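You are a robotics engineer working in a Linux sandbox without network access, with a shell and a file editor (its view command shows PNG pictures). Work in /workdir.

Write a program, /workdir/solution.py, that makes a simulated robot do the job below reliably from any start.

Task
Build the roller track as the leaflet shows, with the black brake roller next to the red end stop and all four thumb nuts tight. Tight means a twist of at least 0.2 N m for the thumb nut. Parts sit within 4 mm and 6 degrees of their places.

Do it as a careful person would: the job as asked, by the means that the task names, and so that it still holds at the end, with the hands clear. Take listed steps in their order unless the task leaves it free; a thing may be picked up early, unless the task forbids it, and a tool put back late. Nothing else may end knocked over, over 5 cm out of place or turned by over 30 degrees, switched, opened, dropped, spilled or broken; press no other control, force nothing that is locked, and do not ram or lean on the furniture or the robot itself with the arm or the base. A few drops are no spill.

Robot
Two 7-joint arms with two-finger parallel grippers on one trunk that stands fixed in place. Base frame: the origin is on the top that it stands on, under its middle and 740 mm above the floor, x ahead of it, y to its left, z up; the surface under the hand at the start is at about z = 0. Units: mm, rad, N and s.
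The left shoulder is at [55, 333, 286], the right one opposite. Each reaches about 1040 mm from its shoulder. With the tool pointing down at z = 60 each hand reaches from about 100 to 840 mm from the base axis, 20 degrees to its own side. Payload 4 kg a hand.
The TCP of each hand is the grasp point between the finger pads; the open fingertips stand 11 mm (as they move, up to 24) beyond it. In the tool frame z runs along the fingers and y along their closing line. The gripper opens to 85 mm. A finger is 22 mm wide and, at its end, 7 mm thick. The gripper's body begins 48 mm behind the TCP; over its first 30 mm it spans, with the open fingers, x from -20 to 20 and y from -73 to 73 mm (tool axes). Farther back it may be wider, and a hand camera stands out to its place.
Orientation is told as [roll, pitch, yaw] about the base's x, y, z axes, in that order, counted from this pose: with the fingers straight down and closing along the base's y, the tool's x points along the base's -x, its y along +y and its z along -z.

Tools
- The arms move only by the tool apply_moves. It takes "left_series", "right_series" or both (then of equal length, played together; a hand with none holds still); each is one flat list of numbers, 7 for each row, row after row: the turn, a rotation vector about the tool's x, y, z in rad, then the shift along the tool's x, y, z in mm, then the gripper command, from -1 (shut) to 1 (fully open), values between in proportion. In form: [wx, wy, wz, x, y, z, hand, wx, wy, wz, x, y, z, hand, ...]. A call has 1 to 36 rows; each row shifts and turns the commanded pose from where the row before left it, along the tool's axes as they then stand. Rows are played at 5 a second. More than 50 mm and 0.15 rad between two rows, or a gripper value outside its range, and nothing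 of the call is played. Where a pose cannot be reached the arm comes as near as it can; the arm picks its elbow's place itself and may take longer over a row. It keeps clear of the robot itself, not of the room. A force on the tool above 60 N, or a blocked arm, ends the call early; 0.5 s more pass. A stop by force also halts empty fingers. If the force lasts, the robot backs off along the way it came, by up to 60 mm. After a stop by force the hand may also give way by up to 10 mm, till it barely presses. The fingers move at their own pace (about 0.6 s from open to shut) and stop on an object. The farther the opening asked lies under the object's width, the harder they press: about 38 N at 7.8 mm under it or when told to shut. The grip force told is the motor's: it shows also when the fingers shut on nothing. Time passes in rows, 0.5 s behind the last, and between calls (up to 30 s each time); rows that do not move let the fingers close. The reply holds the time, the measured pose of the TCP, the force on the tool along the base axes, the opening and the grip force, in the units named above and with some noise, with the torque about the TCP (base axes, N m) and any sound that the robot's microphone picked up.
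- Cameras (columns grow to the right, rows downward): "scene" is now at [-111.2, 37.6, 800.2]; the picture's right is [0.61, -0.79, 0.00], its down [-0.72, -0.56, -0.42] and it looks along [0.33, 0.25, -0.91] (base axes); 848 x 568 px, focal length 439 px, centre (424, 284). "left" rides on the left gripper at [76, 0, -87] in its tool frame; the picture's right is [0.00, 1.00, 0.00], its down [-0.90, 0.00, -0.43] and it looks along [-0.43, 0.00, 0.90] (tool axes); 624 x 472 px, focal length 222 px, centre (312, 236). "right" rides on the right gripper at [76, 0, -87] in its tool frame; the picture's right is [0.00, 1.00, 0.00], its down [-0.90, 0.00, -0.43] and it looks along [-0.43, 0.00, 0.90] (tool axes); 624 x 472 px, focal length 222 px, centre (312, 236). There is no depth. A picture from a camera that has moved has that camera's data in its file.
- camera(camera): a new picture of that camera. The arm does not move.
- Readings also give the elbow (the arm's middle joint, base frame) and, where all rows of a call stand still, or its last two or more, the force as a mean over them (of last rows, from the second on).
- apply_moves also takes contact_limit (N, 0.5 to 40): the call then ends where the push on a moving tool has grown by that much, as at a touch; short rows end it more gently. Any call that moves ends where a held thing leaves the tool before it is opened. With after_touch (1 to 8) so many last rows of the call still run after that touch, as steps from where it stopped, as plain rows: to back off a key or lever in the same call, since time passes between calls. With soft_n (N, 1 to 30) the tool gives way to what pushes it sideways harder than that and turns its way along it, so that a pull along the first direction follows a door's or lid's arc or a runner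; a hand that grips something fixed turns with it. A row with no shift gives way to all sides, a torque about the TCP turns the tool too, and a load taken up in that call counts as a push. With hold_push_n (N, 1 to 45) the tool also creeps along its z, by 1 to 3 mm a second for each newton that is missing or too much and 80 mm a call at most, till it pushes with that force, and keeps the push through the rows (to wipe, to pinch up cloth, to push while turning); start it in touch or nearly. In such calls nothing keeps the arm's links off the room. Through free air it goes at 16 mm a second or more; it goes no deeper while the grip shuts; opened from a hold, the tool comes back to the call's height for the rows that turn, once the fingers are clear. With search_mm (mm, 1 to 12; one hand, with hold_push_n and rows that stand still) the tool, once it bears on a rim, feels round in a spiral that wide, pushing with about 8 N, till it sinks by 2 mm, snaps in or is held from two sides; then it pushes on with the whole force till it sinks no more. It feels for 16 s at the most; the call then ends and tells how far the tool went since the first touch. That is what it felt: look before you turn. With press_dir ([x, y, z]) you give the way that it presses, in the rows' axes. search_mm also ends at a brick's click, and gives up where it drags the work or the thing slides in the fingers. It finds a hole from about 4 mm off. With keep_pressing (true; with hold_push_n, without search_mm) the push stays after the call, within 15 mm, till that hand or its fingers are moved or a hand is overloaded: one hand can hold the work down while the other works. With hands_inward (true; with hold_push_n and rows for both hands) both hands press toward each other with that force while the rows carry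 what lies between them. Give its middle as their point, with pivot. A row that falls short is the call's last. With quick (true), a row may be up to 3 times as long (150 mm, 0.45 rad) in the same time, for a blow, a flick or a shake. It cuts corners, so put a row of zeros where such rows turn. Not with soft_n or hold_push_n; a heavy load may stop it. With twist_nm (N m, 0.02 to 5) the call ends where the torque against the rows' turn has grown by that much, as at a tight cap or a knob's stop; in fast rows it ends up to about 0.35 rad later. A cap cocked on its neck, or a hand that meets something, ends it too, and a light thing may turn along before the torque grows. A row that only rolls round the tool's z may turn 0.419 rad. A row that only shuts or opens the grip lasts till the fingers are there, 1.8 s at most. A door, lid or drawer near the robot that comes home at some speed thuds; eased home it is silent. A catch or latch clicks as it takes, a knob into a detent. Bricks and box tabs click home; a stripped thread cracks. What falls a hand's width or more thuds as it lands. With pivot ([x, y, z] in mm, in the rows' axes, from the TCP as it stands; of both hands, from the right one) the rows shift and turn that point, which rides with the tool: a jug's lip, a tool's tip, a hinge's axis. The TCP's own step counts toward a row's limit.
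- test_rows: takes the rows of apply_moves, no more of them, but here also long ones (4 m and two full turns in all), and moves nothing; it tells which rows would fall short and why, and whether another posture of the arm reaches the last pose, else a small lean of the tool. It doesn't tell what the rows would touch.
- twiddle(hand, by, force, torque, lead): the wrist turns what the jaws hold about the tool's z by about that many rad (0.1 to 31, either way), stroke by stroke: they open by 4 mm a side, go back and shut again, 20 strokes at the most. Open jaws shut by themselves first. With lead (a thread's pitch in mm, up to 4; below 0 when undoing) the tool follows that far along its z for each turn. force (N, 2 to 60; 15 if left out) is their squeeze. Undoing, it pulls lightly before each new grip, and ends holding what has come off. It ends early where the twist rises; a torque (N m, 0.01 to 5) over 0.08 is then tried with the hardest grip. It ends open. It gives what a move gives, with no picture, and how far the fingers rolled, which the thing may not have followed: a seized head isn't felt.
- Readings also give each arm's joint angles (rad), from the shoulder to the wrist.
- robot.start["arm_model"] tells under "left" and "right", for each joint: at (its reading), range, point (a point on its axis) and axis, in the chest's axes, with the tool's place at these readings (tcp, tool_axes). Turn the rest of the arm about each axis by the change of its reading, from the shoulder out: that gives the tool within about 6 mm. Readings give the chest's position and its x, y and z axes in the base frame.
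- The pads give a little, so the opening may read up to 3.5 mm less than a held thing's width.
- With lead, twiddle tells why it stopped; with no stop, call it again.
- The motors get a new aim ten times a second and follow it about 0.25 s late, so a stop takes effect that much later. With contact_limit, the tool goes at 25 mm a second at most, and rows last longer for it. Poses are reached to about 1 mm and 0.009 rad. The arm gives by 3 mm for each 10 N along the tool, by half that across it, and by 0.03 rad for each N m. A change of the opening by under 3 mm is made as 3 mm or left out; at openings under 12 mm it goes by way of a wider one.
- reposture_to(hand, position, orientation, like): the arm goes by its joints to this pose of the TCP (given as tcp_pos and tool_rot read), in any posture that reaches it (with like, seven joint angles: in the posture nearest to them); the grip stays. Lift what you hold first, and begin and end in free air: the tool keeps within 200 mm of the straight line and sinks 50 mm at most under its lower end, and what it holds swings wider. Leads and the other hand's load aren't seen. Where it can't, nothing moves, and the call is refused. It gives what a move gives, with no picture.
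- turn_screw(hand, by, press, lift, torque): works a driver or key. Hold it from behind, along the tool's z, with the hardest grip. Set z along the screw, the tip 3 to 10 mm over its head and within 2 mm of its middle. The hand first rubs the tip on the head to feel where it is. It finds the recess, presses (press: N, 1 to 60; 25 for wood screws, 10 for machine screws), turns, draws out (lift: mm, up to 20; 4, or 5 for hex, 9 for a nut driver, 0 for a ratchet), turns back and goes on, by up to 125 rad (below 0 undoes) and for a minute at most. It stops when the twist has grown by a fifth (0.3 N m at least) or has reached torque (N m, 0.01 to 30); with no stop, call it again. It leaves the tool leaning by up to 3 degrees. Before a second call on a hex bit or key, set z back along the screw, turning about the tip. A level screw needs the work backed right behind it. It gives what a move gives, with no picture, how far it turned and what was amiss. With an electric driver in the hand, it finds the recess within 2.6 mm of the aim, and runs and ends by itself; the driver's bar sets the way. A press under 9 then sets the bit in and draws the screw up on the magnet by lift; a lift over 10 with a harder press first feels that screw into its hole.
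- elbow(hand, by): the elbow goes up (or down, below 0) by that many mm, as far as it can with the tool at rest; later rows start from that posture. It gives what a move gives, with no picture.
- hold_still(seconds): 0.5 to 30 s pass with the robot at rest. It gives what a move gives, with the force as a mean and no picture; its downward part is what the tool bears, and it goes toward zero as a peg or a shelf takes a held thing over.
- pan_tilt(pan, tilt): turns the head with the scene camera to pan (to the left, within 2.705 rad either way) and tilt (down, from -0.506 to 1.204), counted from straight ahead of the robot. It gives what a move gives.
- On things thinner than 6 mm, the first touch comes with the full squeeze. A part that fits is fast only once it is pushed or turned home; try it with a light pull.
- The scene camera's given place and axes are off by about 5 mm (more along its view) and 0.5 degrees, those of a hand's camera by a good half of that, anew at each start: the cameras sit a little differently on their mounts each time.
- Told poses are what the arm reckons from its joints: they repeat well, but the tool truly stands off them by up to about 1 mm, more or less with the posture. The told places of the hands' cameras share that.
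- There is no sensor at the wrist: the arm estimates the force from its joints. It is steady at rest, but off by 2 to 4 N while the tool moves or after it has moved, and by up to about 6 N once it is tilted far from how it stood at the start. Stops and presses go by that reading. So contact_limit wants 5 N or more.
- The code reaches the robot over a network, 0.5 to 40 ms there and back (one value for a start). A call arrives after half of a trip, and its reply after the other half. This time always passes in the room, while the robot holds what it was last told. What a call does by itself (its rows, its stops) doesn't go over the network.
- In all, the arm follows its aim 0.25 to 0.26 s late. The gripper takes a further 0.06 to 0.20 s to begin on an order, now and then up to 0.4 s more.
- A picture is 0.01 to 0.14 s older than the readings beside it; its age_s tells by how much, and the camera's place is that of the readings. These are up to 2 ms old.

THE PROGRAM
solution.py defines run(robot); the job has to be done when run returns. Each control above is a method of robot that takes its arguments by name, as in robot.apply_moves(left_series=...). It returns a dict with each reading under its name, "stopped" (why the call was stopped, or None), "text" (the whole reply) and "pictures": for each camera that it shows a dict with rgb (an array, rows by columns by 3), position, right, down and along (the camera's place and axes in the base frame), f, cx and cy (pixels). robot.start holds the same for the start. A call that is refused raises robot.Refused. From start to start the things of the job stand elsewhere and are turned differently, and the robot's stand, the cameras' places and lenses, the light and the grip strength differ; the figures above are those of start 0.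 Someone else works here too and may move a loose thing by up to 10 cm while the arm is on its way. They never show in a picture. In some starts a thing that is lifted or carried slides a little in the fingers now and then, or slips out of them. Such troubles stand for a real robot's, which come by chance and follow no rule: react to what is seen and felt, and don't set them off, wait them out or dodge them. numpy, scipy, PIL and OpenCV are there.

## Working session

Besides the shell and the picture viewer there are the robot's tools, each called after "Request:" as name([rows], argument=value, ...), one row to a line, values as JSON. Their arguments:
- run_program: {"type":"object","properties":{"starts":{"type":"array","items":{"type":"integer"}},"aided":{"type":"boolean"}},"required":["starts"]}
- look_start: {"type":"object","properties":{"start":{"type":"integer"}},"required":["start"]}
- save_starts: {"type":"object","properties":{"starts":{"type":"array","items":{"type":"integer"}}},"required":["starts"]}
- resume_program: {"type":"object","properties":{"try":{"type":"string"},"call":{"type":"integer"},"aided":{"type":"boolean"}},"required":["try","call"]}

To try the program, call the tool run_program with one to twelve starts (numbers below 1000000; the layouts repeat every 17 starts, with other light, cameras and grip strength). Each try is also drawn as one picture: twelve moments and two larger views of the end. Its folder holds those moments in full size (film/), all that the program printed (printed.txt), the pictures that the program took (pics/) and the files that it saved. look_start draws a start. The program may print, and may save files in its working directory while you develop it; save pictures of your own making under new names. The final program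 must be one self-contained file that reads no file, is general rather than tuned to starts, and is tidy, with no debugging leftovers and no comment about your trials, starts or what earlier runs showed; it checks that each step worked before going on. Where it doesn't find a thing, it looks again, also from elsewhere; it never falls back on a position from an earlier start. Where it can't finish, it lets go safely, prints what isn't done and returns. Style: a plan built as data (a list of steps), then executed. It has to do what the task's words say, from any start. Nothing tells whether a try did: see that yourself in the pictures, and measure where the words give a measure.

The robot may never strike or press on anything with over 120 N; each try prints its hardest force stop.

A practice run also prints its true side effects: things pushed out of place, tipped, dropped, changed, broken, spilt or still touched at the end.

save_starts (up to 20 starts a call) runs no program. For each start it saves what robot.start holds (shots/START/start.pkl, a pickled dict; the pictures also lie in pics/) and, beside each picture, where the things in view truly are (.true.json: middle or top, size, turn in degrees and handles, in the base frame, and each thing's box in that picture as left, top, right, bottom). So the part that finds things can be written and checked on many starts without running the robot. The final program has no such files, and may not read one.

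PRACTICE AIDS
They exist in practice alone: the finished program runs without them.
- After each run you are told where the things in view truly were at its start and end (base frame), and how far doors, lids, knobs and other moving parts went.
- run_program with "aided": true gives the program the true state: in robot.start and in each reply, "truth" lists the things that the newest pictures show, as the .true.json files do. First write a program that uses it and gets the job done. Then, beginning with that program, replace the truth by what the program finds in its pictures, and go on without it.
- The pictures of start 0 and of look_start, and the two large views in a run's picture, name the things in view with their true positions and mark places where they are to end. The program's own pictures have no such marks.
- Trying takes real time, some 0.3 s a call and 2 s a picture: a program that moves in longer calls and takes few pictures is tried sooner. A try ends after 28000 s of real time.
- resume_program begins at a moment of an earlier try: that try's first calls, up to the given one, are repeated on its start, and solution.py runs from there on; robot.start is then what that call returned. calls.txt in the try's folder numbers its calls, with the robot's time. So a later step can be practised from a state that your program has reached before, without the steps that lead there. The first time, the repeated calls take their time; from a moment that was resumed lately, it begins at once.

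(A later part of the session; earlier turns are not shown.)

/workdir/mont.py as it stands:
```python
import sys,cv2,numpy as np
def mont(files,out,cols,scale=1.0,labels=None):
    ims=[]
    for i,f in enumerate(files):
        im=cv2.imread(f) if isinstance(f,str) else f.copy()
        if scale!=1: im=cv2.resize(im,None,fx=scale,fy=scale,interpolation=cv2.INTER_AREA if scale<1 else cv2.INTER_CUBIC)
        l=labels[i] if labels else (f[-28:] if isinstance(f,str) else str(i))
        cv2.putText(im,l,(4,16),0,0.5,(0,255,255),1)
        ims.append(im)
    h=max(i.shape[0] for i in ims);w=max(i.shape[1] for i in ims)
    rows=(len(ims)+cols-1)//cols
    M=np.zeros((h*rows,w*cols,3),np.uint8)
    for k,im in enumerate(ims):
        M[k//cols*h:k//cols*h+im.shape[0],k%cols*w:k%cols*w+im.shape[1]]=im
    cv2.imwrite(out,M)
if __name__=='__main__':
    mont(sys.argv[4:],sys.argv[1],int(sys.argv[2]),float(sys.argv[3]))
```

View /workdir/v/a.png

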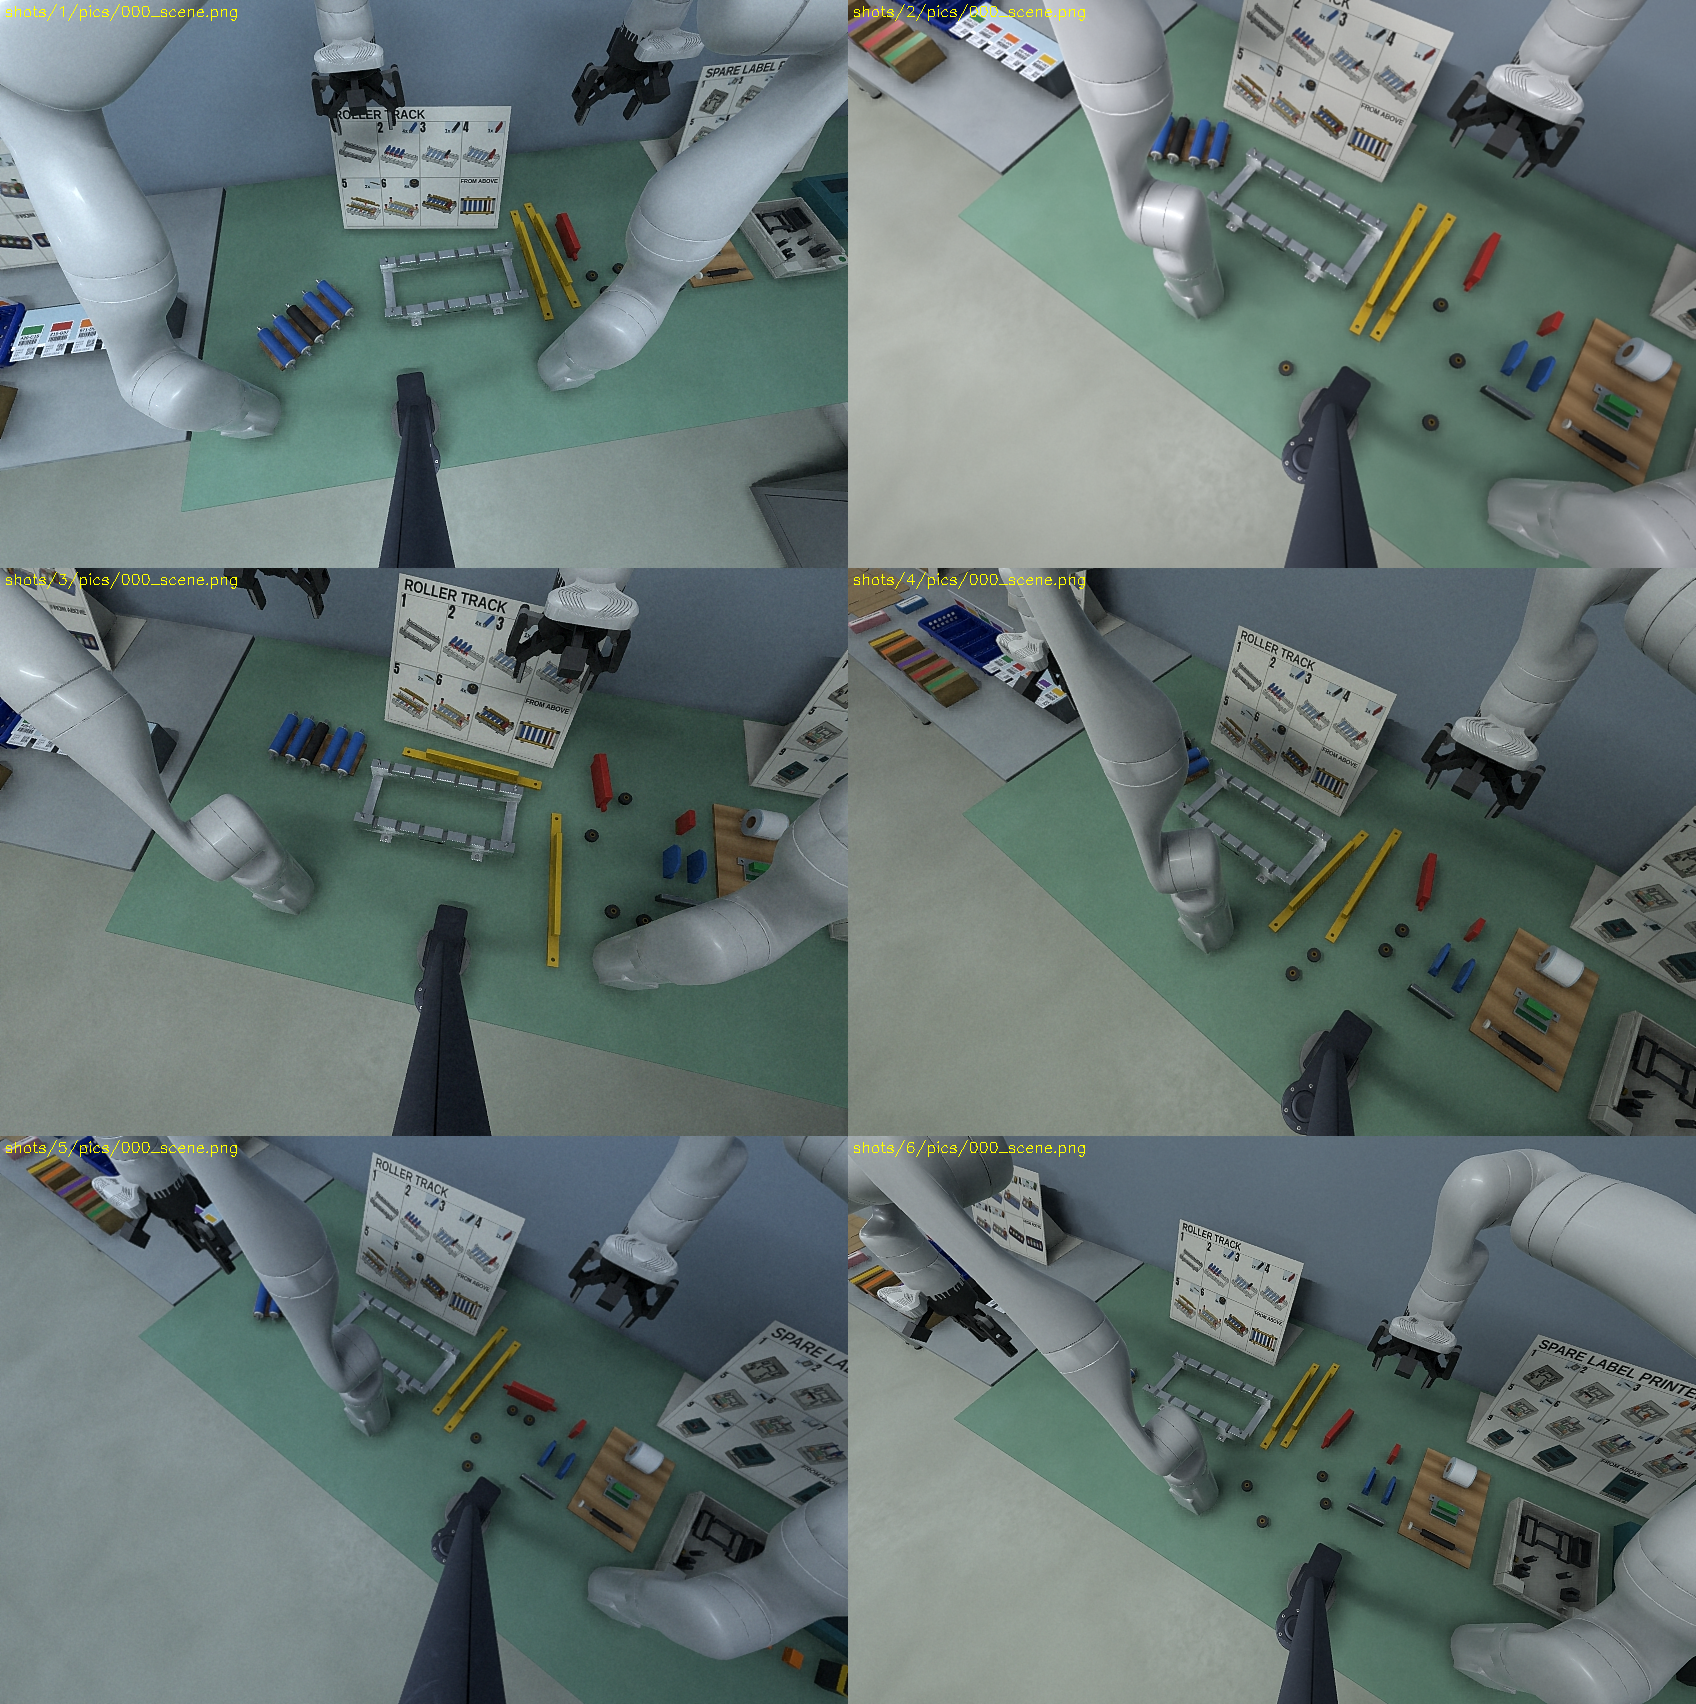

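View /workdir/v/b.png

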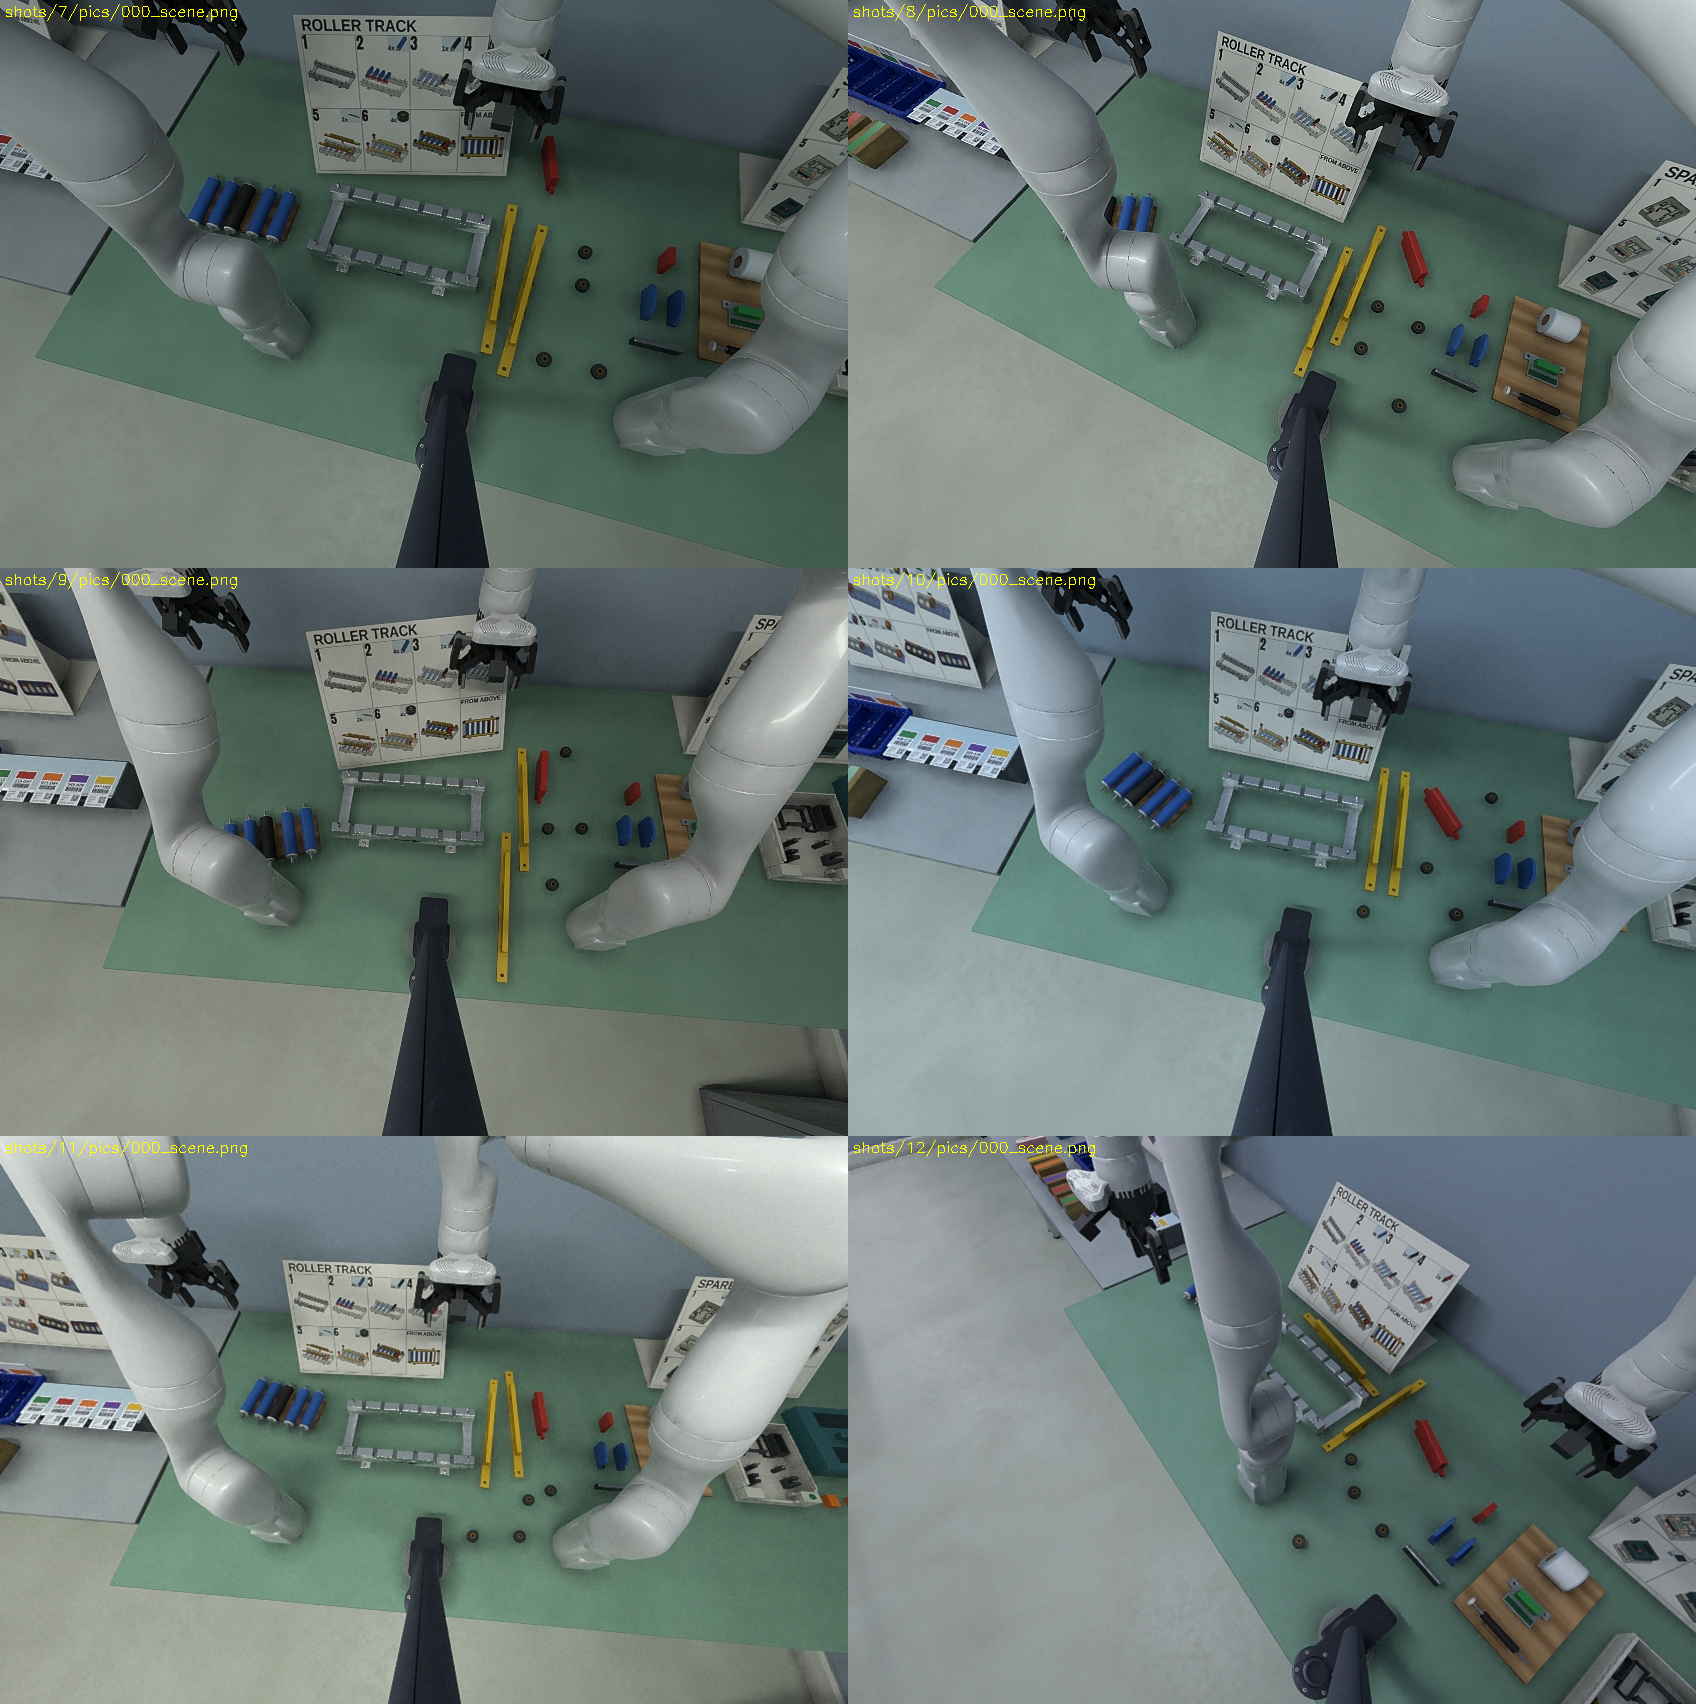

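View /workdir/v/c.png

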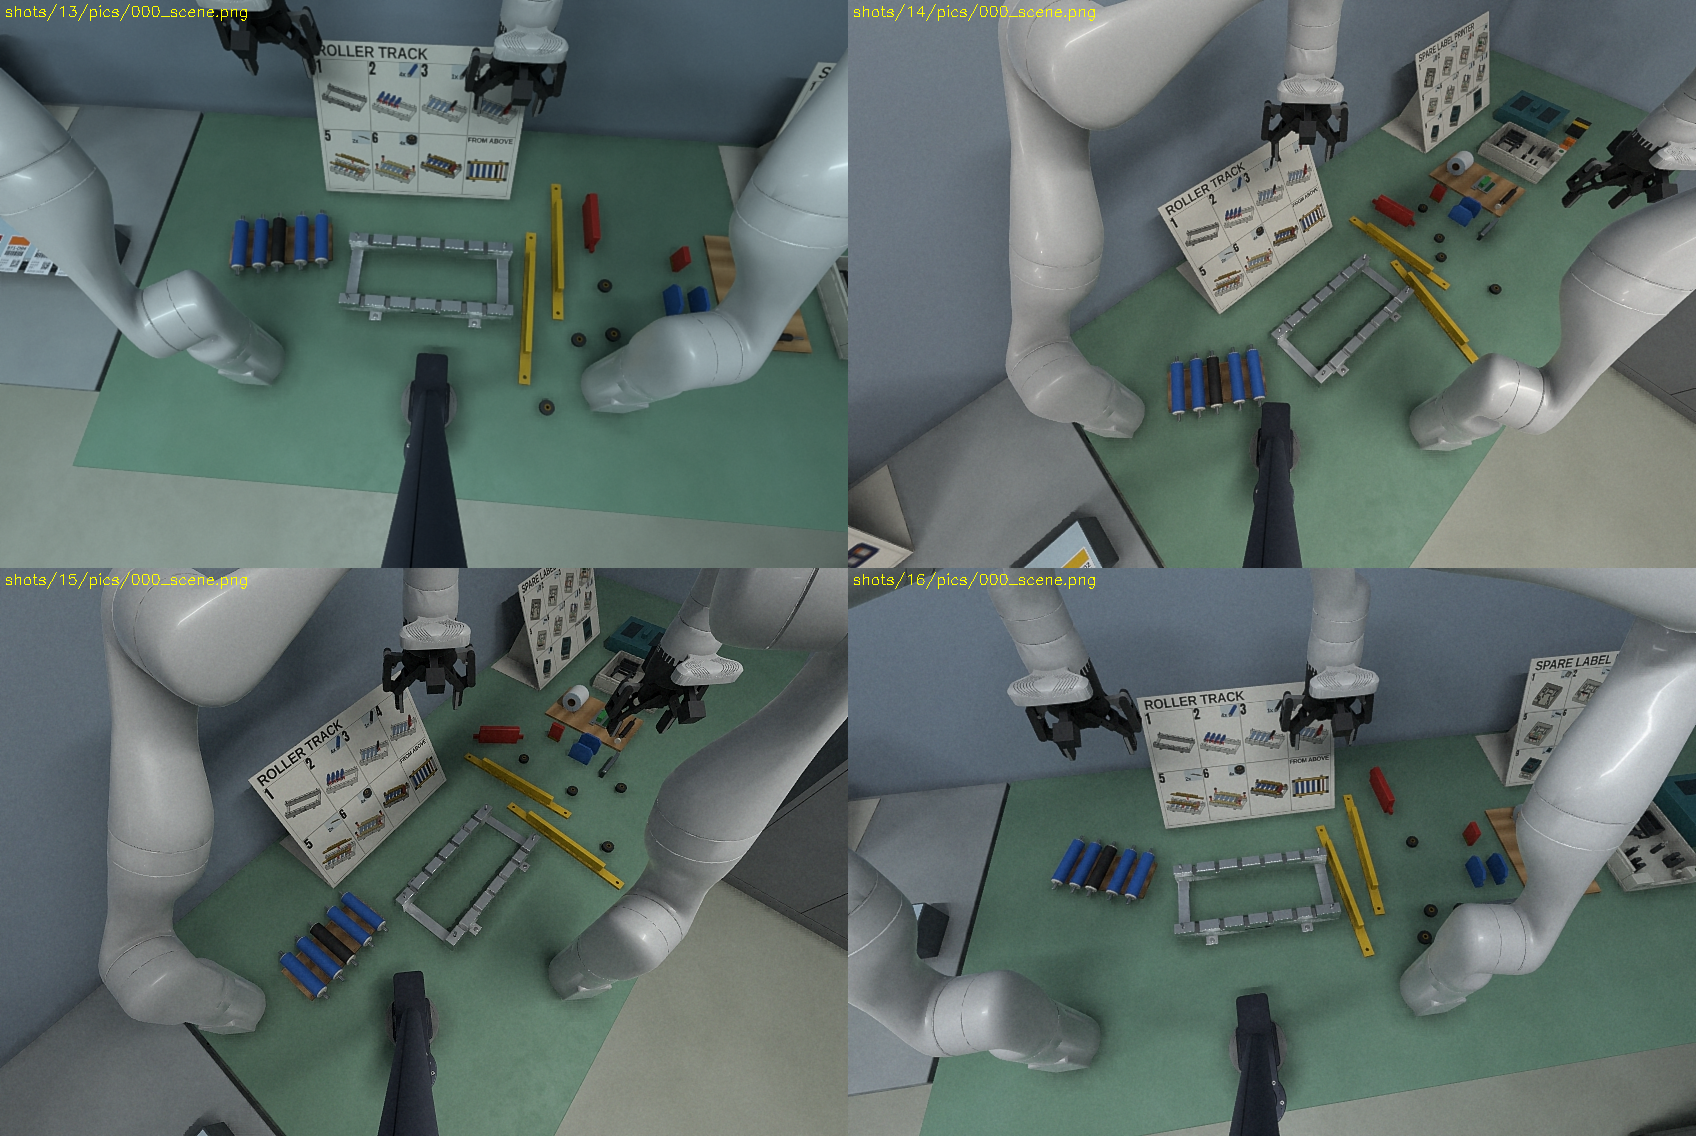

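```bash
cd /workdir; cat > xlib.py <<'E'
import numpy as np, cv2, pickle
from scipy.spatial.transform import Rotation as Rot
R0=np.diag([-1.,1,-1])
def rpy2R(r): return Rot.from_euler('xyz',r).as_matrix()@R0
def R2rpy(R): return Rot.from_matrix(R@R0).as_euler('xyz')
class X:
    def __init__(s,robot):
        s.r=robot; s.st=robot.start; s.g={'left':1.,'right':1.}; s.n=0
    def pose(s,h): return np.array(s.st[h+'_tcp_pos'],float), rpy2R(s.st[h+'_tool_rot'])
    def rows(s,h,p,R,step=45,ast=0.14):
        p0,Ra=s.pose(h); p=np.array(p,float)
        w=Rot.from_matrix(Ra.T@R).as_rotvec()
        n=int(max(1,np.ceil(np.linalg.norm(p-p0)/step),np.ceil(np.linalg.norm(w)/ast)))
        out=[];Rc=Ra
        for i in range(n):
            out+=list(w/n)+list(Rc.T@(p-p0)/n)+[s.g[h]]
            Rc=Rc@Rot.from_rotvec(w/n).as_matrix()
        return [float(x) for x in out]
    def go(s,h,p,rpy,step=45,**k):
        R=rpy2R(rpy) if len(np.shape(rpy))==1 else rpy
        s.st=s.r.apply_moves(**{h+'_series':s.rows(h,p,R,step)},**k)
        q,Q=s.pose(h)
        print('go',h,np.round(p,1),'err',np.round(q-p,1),np.round(Rot.from_matrix(Q@R.T).as_rotvec(),3),s.st['stopped'],'t',s.st['time_s'],'F',s.st[h+'_contact_force'],list(s.st['pictures']))
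        return s.st
    def grip(s,h,g):
        s.g[h]=g
        s.st=s.r.apply_moves(**{h+'_series':[0,0,0,0,0,0,g]})
        print('grip',g,s.st[h+'_width'],s.st[h+'_finger_force'],s.st['time_s'])
    def pic(s,h,name):
        r=s.r.camera(camera=h); s.st=r
        d=dict(r['pictures'][h]); d['st']={k:v for k,v in r.items() if k!='pictures'}
        pickle.dump(d,open(name+'.pkl','wb')); cv2.imwrite(name+'.png',d['rgb'][...,::-1]); return d
E
cat xlib.py > solution.py; cat >> solution.py <<'E'
def run(robot):
    x=X(robot)
    print([m for m in dir(robot) if not m.startswith('__')])
    x.go('right',[380,-300,300],[0,0,0]); print(x.st['text'])
    x.go('left',[400,120,260],[0,0,0])
    # leaflet
    x.go('left',[440,60,130],[0,-0.7,0]); x.pic('left','leaf0')
    x.go('left',[480,120,90],[0,-0.6,0]); x.pic('left','leaf1')
    x.go('left',[480,0,90],[0,-0.6,0]); x.pic('left','leaf2')
    x.go('left',[490,0,190],[0,-0.6,0]); x.pic('left','leaf3')
    x.go('left',[490,120,190],[0,-0.6,0]); x.pic('left','leaf4')
    x.go('left',[330,30,200],[0,0,0]); x.pic('left','fr0')
    x.go('left',[340,30,110],[0,0.3,0]); x.pic('left','fr1')
    x.go('left',[380,150,80],[0,0,0]); x.pic('left','fr2')
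    x.go('left',[240,150,80],[0,0,0]); x.pic('left','fr3')
    x.go('left',[380,-90,80],[0,0,0]); x.pic('left','fr4')
    x.go('left',[240,-90,80],[0,0,0]); x.pic('left','fr5')
    x.go('left',[310,30,80],[0,0,0]); x.pic('left','fr6')
    x.go('left',[310,340,90],[0,0,0]); x.pic('left','ro0')
    x.go('left',[310,340,250],[0,0,0])
    x.go('right',[400,-290,90],[0,0,0]); x.pic('right','st0')
    x.go('right',[260,-290,80],[0,0,0]); x.pic('right','nu0')
    x.go('right',[260,-345,40],[0,0,0]); x.pic('right','nu1')
    x.go('right',[260,-345,120],[0,0,0])
    x.go('right',[400,-280,90],[0,0,1.57]); x.pic('right','st1')
    x.go('right',[400,-280,200],[0,0,0])
E
```

```text
(no output)
```

Request:
run_program(starts=[13], aided=true)

```text
start 13: the program crashed; ended at 6 s after 4 calls; force stops 0; side effects: none; picture: runs/002_start13/film.png
truly, at the start (base frame, mm): track roller middle [296.0, 423.0, 22.0], turned 99.0 degrees; track roller middle [303.0, 380.0, 22.0], turned 99.0 degrees; track roller middle [317.0, 295.0, 22.0], turned 99.0 degrees; track roller middle [324.0, 253.0, 22.0], turned 99.0 degrees; brake roller middle [309.0, 343.0, 22.0], turned 99.0 degrees; end stop middle [410.0, -323.0, 26.0], turned -91.0 degrees; guide rail middle [217.0, -187.0, 16.0], turned -4.0 degrees; guide rail middle [351.0, -252.0, 16.0], turned -2.0 degrees; thumb nut middle [12.0, -216.0, 8.0], turned -61.0 degrees; thumb nut middle [145.0, -283.0, 8.0], turned 163.0 degrees; thumb nut middle [161.0, -351.0, 8.0], turned 99.0 degrees; thumb nut middle [265.0, -345.0, 8.0], turned 106.0 degrees; leaflet middle [559.0, 61.0, 133.0], turned -89.0 degrees; roller rest middle [310.0, 340.0, 6.0], turned -81.0 degrees
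truly, at the end (base frame, mm): track roller middle [296.0, 423.0, 22.0], turned 99.0 degrees; track roller middle [303.0, 380.0, 22.0], turned 99.0 degrees; track roller middle [317.0, 295.0, 22.0], turned 99.0 degrees; track roller middle [324.0, 253.0, 22.0], turned 99.0 degrees; brake roller middle [309.0, 343.0, 22.0], turned 99.0 degrees; end stop middle [410.0, -323.0, 26.0], turned -91.0 degrees; guide rail middle [217.0, -187.0, 16.0], turned -4.0 degrees; guide rail middle [351.0, -252.0, 16.0], turned -2.0 degrees; thumb nut middle [12.0, -216.0, 8.0], turned -61.0 degrees; thumb nut middle [145.0, -283.0, 8.0], turned 163.0 degrees; thumb nut middle [161.0, -351.0, 8.0], turned 99.0 degrees; thumb nut middle [265.0, -345.0, 8.0], turned 106.0 degrees; leaflet middle [559.0, 61.0, 133.0], turned -89.0 degrees; roller rest middle [310.0, 340.0, 6.0], turned -81.0 degrees; network card middle [330.0, -500.0, 26.0], turned -90.0 degrees; roll guide middle [235.0, -475.0, 27.0], turned -90.0 degrees
['Refused', '_answer', '_n', 'start']
go right [ 380 -300  300] err [-0.2  0.  -0.5] [0.002 0.    0.   ] None t 1.7 F [1.2, -0.7, -0.5] []
time_s: 1.7
left_tcp_pos: [468.0, 275.8, 319.7]
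left_tool_rot: [0.0, 0.002, 0.002]
left_contact_force: [0.1, 0.1, -0.1]
left_torque: [-0.02, 0.0, 0.07]
left_width: 85.1
left_finger_force: 0.0
left_joint angles: [-0.595, 0.443, -1.101, 1.503, 0.396, 1.44, 2.621]
left_elbow: [199.9, 436.1, 668.0]
right_tcp_pos: [379.8, -300.0, 299.5]
right_tool_rot: [0.002, 0.0, 0.0]
right_contact_force: [1.2, -0.7, -0.5]
right_torque: [-0.08, 0.24, 0.06]
right_width: 85.1
right_finger_force: 0.1
right_joint angles: [-0.325, 0.07, -0.44, 1.82, 0.03, 1.257, 3.019]
right_elbow: [84.0, -344.0, 705.8]
right joints allow a turn about the tool's z of: [6.109, 0.0]
chest position: [0.3, 0.0, 286.1]
chest axes: [[1.0, -0.0001, 0.0], [0.0001, 1.0, 0.0], [0.0, 0.0, 1.0]]
head pan, tilt: [0.075, 1.168]
go left [400 120 260] err [ 0.1 -0.2  0.1] [0.002 0.    0.002] None t 3.4 F [0.8, 0.1, -1.2] []
go left [440  60 130] err [-0.5 -0.2  0. ] [-0.003 -0.002 -0.003] None t 5.7 F [1.3, -1.5, -4.2] []
Traceback (most recent call last):
  File "solution.py", line 40, in run
    x.go('left',[480,120,90],[0,-0.6,0]); x.pic('left','leaf1')
    ~~~~^^^^^^^^^^^^^^^^^^^^^^^^^^^^^^^^
  File "solution.py", line 21, in go
    s.st=s.r.apply_moves(**{h+'_series':s.rows(h,p,R,step)},**k)
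                                        ~~~~~~^^^^^^^^^^^^
  File "solution.py", line 11, in rows
    p0,Ra=s.pose(h); p=np.array(p,float)
          ~~~~~~^^^
  File "solution.py", line 9, in pose
    def pose(s,h): return np.array(s.st[h+'_tcp_pos'],float), rpy2R(s.st[h+'_tool_rot'])
                                   ~~~~^^^^^^^^^^^^^^
KeyError: 'left_tcp_pos'
```

```bash
cd /workdir; sed -i "s/r=s.r.camera(camera=h); s.st=r/r=s.r.camera(camera=h)/; s/d\['st'\]={k:v for k,v in r.items() if k!='pictures'}/d['st']={k:v for k,v in s.st.items() if k!='pictures'}; d['truth']=r.get('truth'); d['text']=r['text']/" xlib.py solution.py; ls -R runs | head -40; cat runs/002*/calls.txt
```

```text
runs:
002_start13

runs/002_start13:
calls.txt
film
film.png
leaf0.pkl
leaf0.png
pics
printed.txt
solution.py

runs/002_start13/film:
00_0s.png
01_0s.png
02_0s.png
03_6s.png
04_6s.png
05_6s.png
06_6s.png
07_6s.png
08_6s.png
09_6s.png
10_6s.png
11_6s.png

runs/002_start13/pics:
000_left.json
000_left.png
000_right.json
000_right.png
000_scene.json
000_scene.png
005_left.json
005_left.png
1 1.7 s apply_moves
2 3.4 s apply_moves
3 5.7 s apply_moves
4 5.7 s camera
```

Request:
run_program(starts=[13], aided=true)

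```text
start 13: the program ran to its end; ended at 41 s after 39 calls; force stops 0; side effects: none; picture: runs/003_start13/film.png
truly, at the start (base frame, mm): track roller middle [296.0, 423.0, 22.0], turned 99.0 degrees; track roller middle [303.0, 380.0, 22.0], turned 99.0 degrees; track roller middle [317.0, 295.0, 22.0], turned 99.0 degrees; track roller middle [324.0, 253.0, 22.0], turned 99.0 degrees; brake roller middle [309.0, 343.0, 22.0], turned 99.0 degrees; end stop middle [410.0, -323.0, 26.0], turned -91.0 degrees; guide rail middle [217.0, -187.0, 16.0], turned -4.0 degrees; guide rail middle [351.0, -252.0, 16.0], turned -2.0 degrees; thumb nut middle [12.0, -216.0, 8.0], turned -61.0 degrees; thumb nut middle [145.0, -283.0, 8.0], turned 163.0 degrees; thumb nut middle [161.0, -351.0, 8.0], turned 99.0 degrees; thumb nut middle [265.0, -345.0, 8.0], turned 106.0 degrees; leaflet middle [559.0, 61.0, 133.0], turned -89.0 degrees; roller rest middle [310.0, 340.0, 6.0], turned -81.0 degrees
truly, at the end (base frame, mm): track roller middle [296.0, 423.0, 22.0], turned 99.0 degrees; track roller middle [303.0, 380.0, 22.0], turned 99.0 degrees; track roller middle [317.0, 295.0, 22.0], turned 99.0 degrees; track roller middle [324.0, 253.0, 22.0], turned 99.0 degrees; brake roller middle [309.0, 343.0, 22.0], turned 99.0 degrees; end stop middle [410.0, -323.0, 26.0], turned -91.0 degrees; guide rail middle [217.0, -187.0, 16.0], turned -4.0 degrees; guide rail middle [351.0, -252.0, 16.0], turned -2.0 degrees; thumb nut middle [12.0, -216.0, 8.0], turned -61.0 degrees; thumb nut middle [145.0, -283.0, 8.0], turned 163.0 degrees; thumb nut middle [161.0, -351.0, 8.0], turned 99.0 degrees; thumb nut middle [265.0, -345.0, 8.0],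 turned 106.0 degrees; roller rest middle [310.0, 340.0, 6.0], turned -81.0 degrees; network card middle [330.0, -500.0, 26.0], turned -90.0 degrees; roll guide middle [235.0, -475.0, 27.0], turned -90.0 degrees; roll guide middle [235.0, -525.0, 27.0], turned -90.0 degrees
2, 0.002]
right_contact_force: [2.2, -1.2, 0.6]
right_torque: [-0.06, 0.38, 0.08]
right_width: 85.1
right_finger_force: 0.1
right_joint angles: [-0.321, 0.075, -0.442, 1.817, 0.033, 1.258, 3.012]
right_elbow: [85.0, -345.0, 705.8]
right joints allow a turn about the tool's z of: [6.109, 0.0]
chest position: [0.3, 0.0, 286.1]
chest axes: [[1.0, 0.0, 0.0], [0.0, 1.0, 0.0], [0.0, 0.0, 1.0]]
head pan, tilt: [0.075, 1.168]
go left [400 120 260] err [ 0.1 -1.  -0.1] [0.002 0.    0.002] None t 4.0 F [1.1, -0.6, 0.4] []
go left [440  60 130] err [-0.1  0.2  0.3] [-0.003  0.004 -0.005] None t 6.3 F [0.5, -2.5, -4.3] []
go left [480 120  90] err [-0.2  0.4 -0.4] [ 0.002 -0.007 -0.001] None t 7.2 F [0.0, -1.5, -2.8] []
go left [480   0  90] err [ 0.  -0.3  0.6] [0.002 0.003 0.003] None t 8.5 F [1.0, 0.2, -3.9] []
go left [490   0 190] err [ 0.2  1.1 -0.7] [-0.     0.001  0.002] None t 9.7 F [0.0, 0.3, -3.3] []
go left [490 120 190] err [ 0.9 -1.2  0. ] [-0.002 -0.002  0.   ] None t 11.7 F [-0.5, -0.1, -3.6] []
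go left [330  30 200] err [-0.1  0.2  0.5] [ 0.002 -0.007 -0.003] None t 13.4 F [1.4, 0.4, 0.7] []
go left [340  30 110] err [-0.3  0.6  0.4] [-0.004  0.008  0.001] None t 15.3 F [0.5, 0.6, 0.7] []
go left [380 150  80] err [-0.3  0.3  0. ] [-0.003 -0.004 -0.002] None t 16.5 F [1.0, 0.3, -0.8] []
go left [240 150  80] err [ 0.7 -1.3 -0.5] [ 0.002  0.003 -0.   ] None t 18.6 F [1.7, -0.6, -0.6] []
go left [380 -90  80] err [ 0.2  1.1 -0.7] [ 0.002  0.003 -0.   ] None t 21.3 F [0.2, 0.7, -1.0] []
go left [240 -90  80] err [-0.2 -0.9 -0.7] [0.004 0.002 0.002] None t 23.4 F [0.4, 0.1, 1.7] []
go left [310  30  80] err [0.3 0.1 0.6] [-0.001 -0.     0.002] None t 25.0 F [0.6, -2.3, 0.7] []
go left [310 340  90] err [-0.2  0.9 -0.7] [-0.011  0.    -0.003] None t 26.9 F [0.0, -2.3, -0.5] []
go left [310 340 250] err [-0.3 -2.  -0.3] [ 0.004 -0.004  0.   ] None t 28.5 F [0.4, 0.1, -1.5] []
go right [ 400 -290   90] err [ 0.1 -1.2  0.8] [0. 0. 0.] None t 30.8 F [-0.3, -0.7, 0.0] []
go right [ 260 -290   80] err [10.1  0.2  0.6] [0. 0. 0.] None t 32.6 F [1.2, -2.4, -0.6] []
go right [ 260 -345   40] err [10.2 53.4 38.8] [0. 0. 0.] None t 33.8 F [0.6, -0.9, 0.1] []
go right [ 260 -345  120] err [ 0.1 -0.6 -0.2] [ 0.002 -0.002  0.   ] None t 34.9 F [0.3, -1.3, -0.1] []
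go right [ 400 -280   90] err [-2.8  0.3  0.2] [ 0.003  0.003 -0.029] None t 38.4 F [1.4, -1.4, 1.0] []
go right [ 400 -280  200] err [-0.5  0.1  0.7] [-0.005 -0.005  0.002] None t 41.4 F [2.1, -1.4, -0.7] []
```

```bash
cd /workdir; R=runs/003_start13; python3 - <<'E'
import cv2
from mont import mont
R='runs/003_start13/'
mont([cv2.rotate(cv2.imread(R+f'leaf{i}.png'),cv2.ROTATE_180) for i in (4,3,1,2)],'v/a.png',2,1.4)
mont([R+f'fr{i}.png' for i in (0,1,2,3,4,5)],'v/b.png',2,1.3)
mont([R+f'{i}.png' for i in ('ro0','st0','nu1','st1')],'v/c.png',2,1.3)
E
```

```text
(no output)
```

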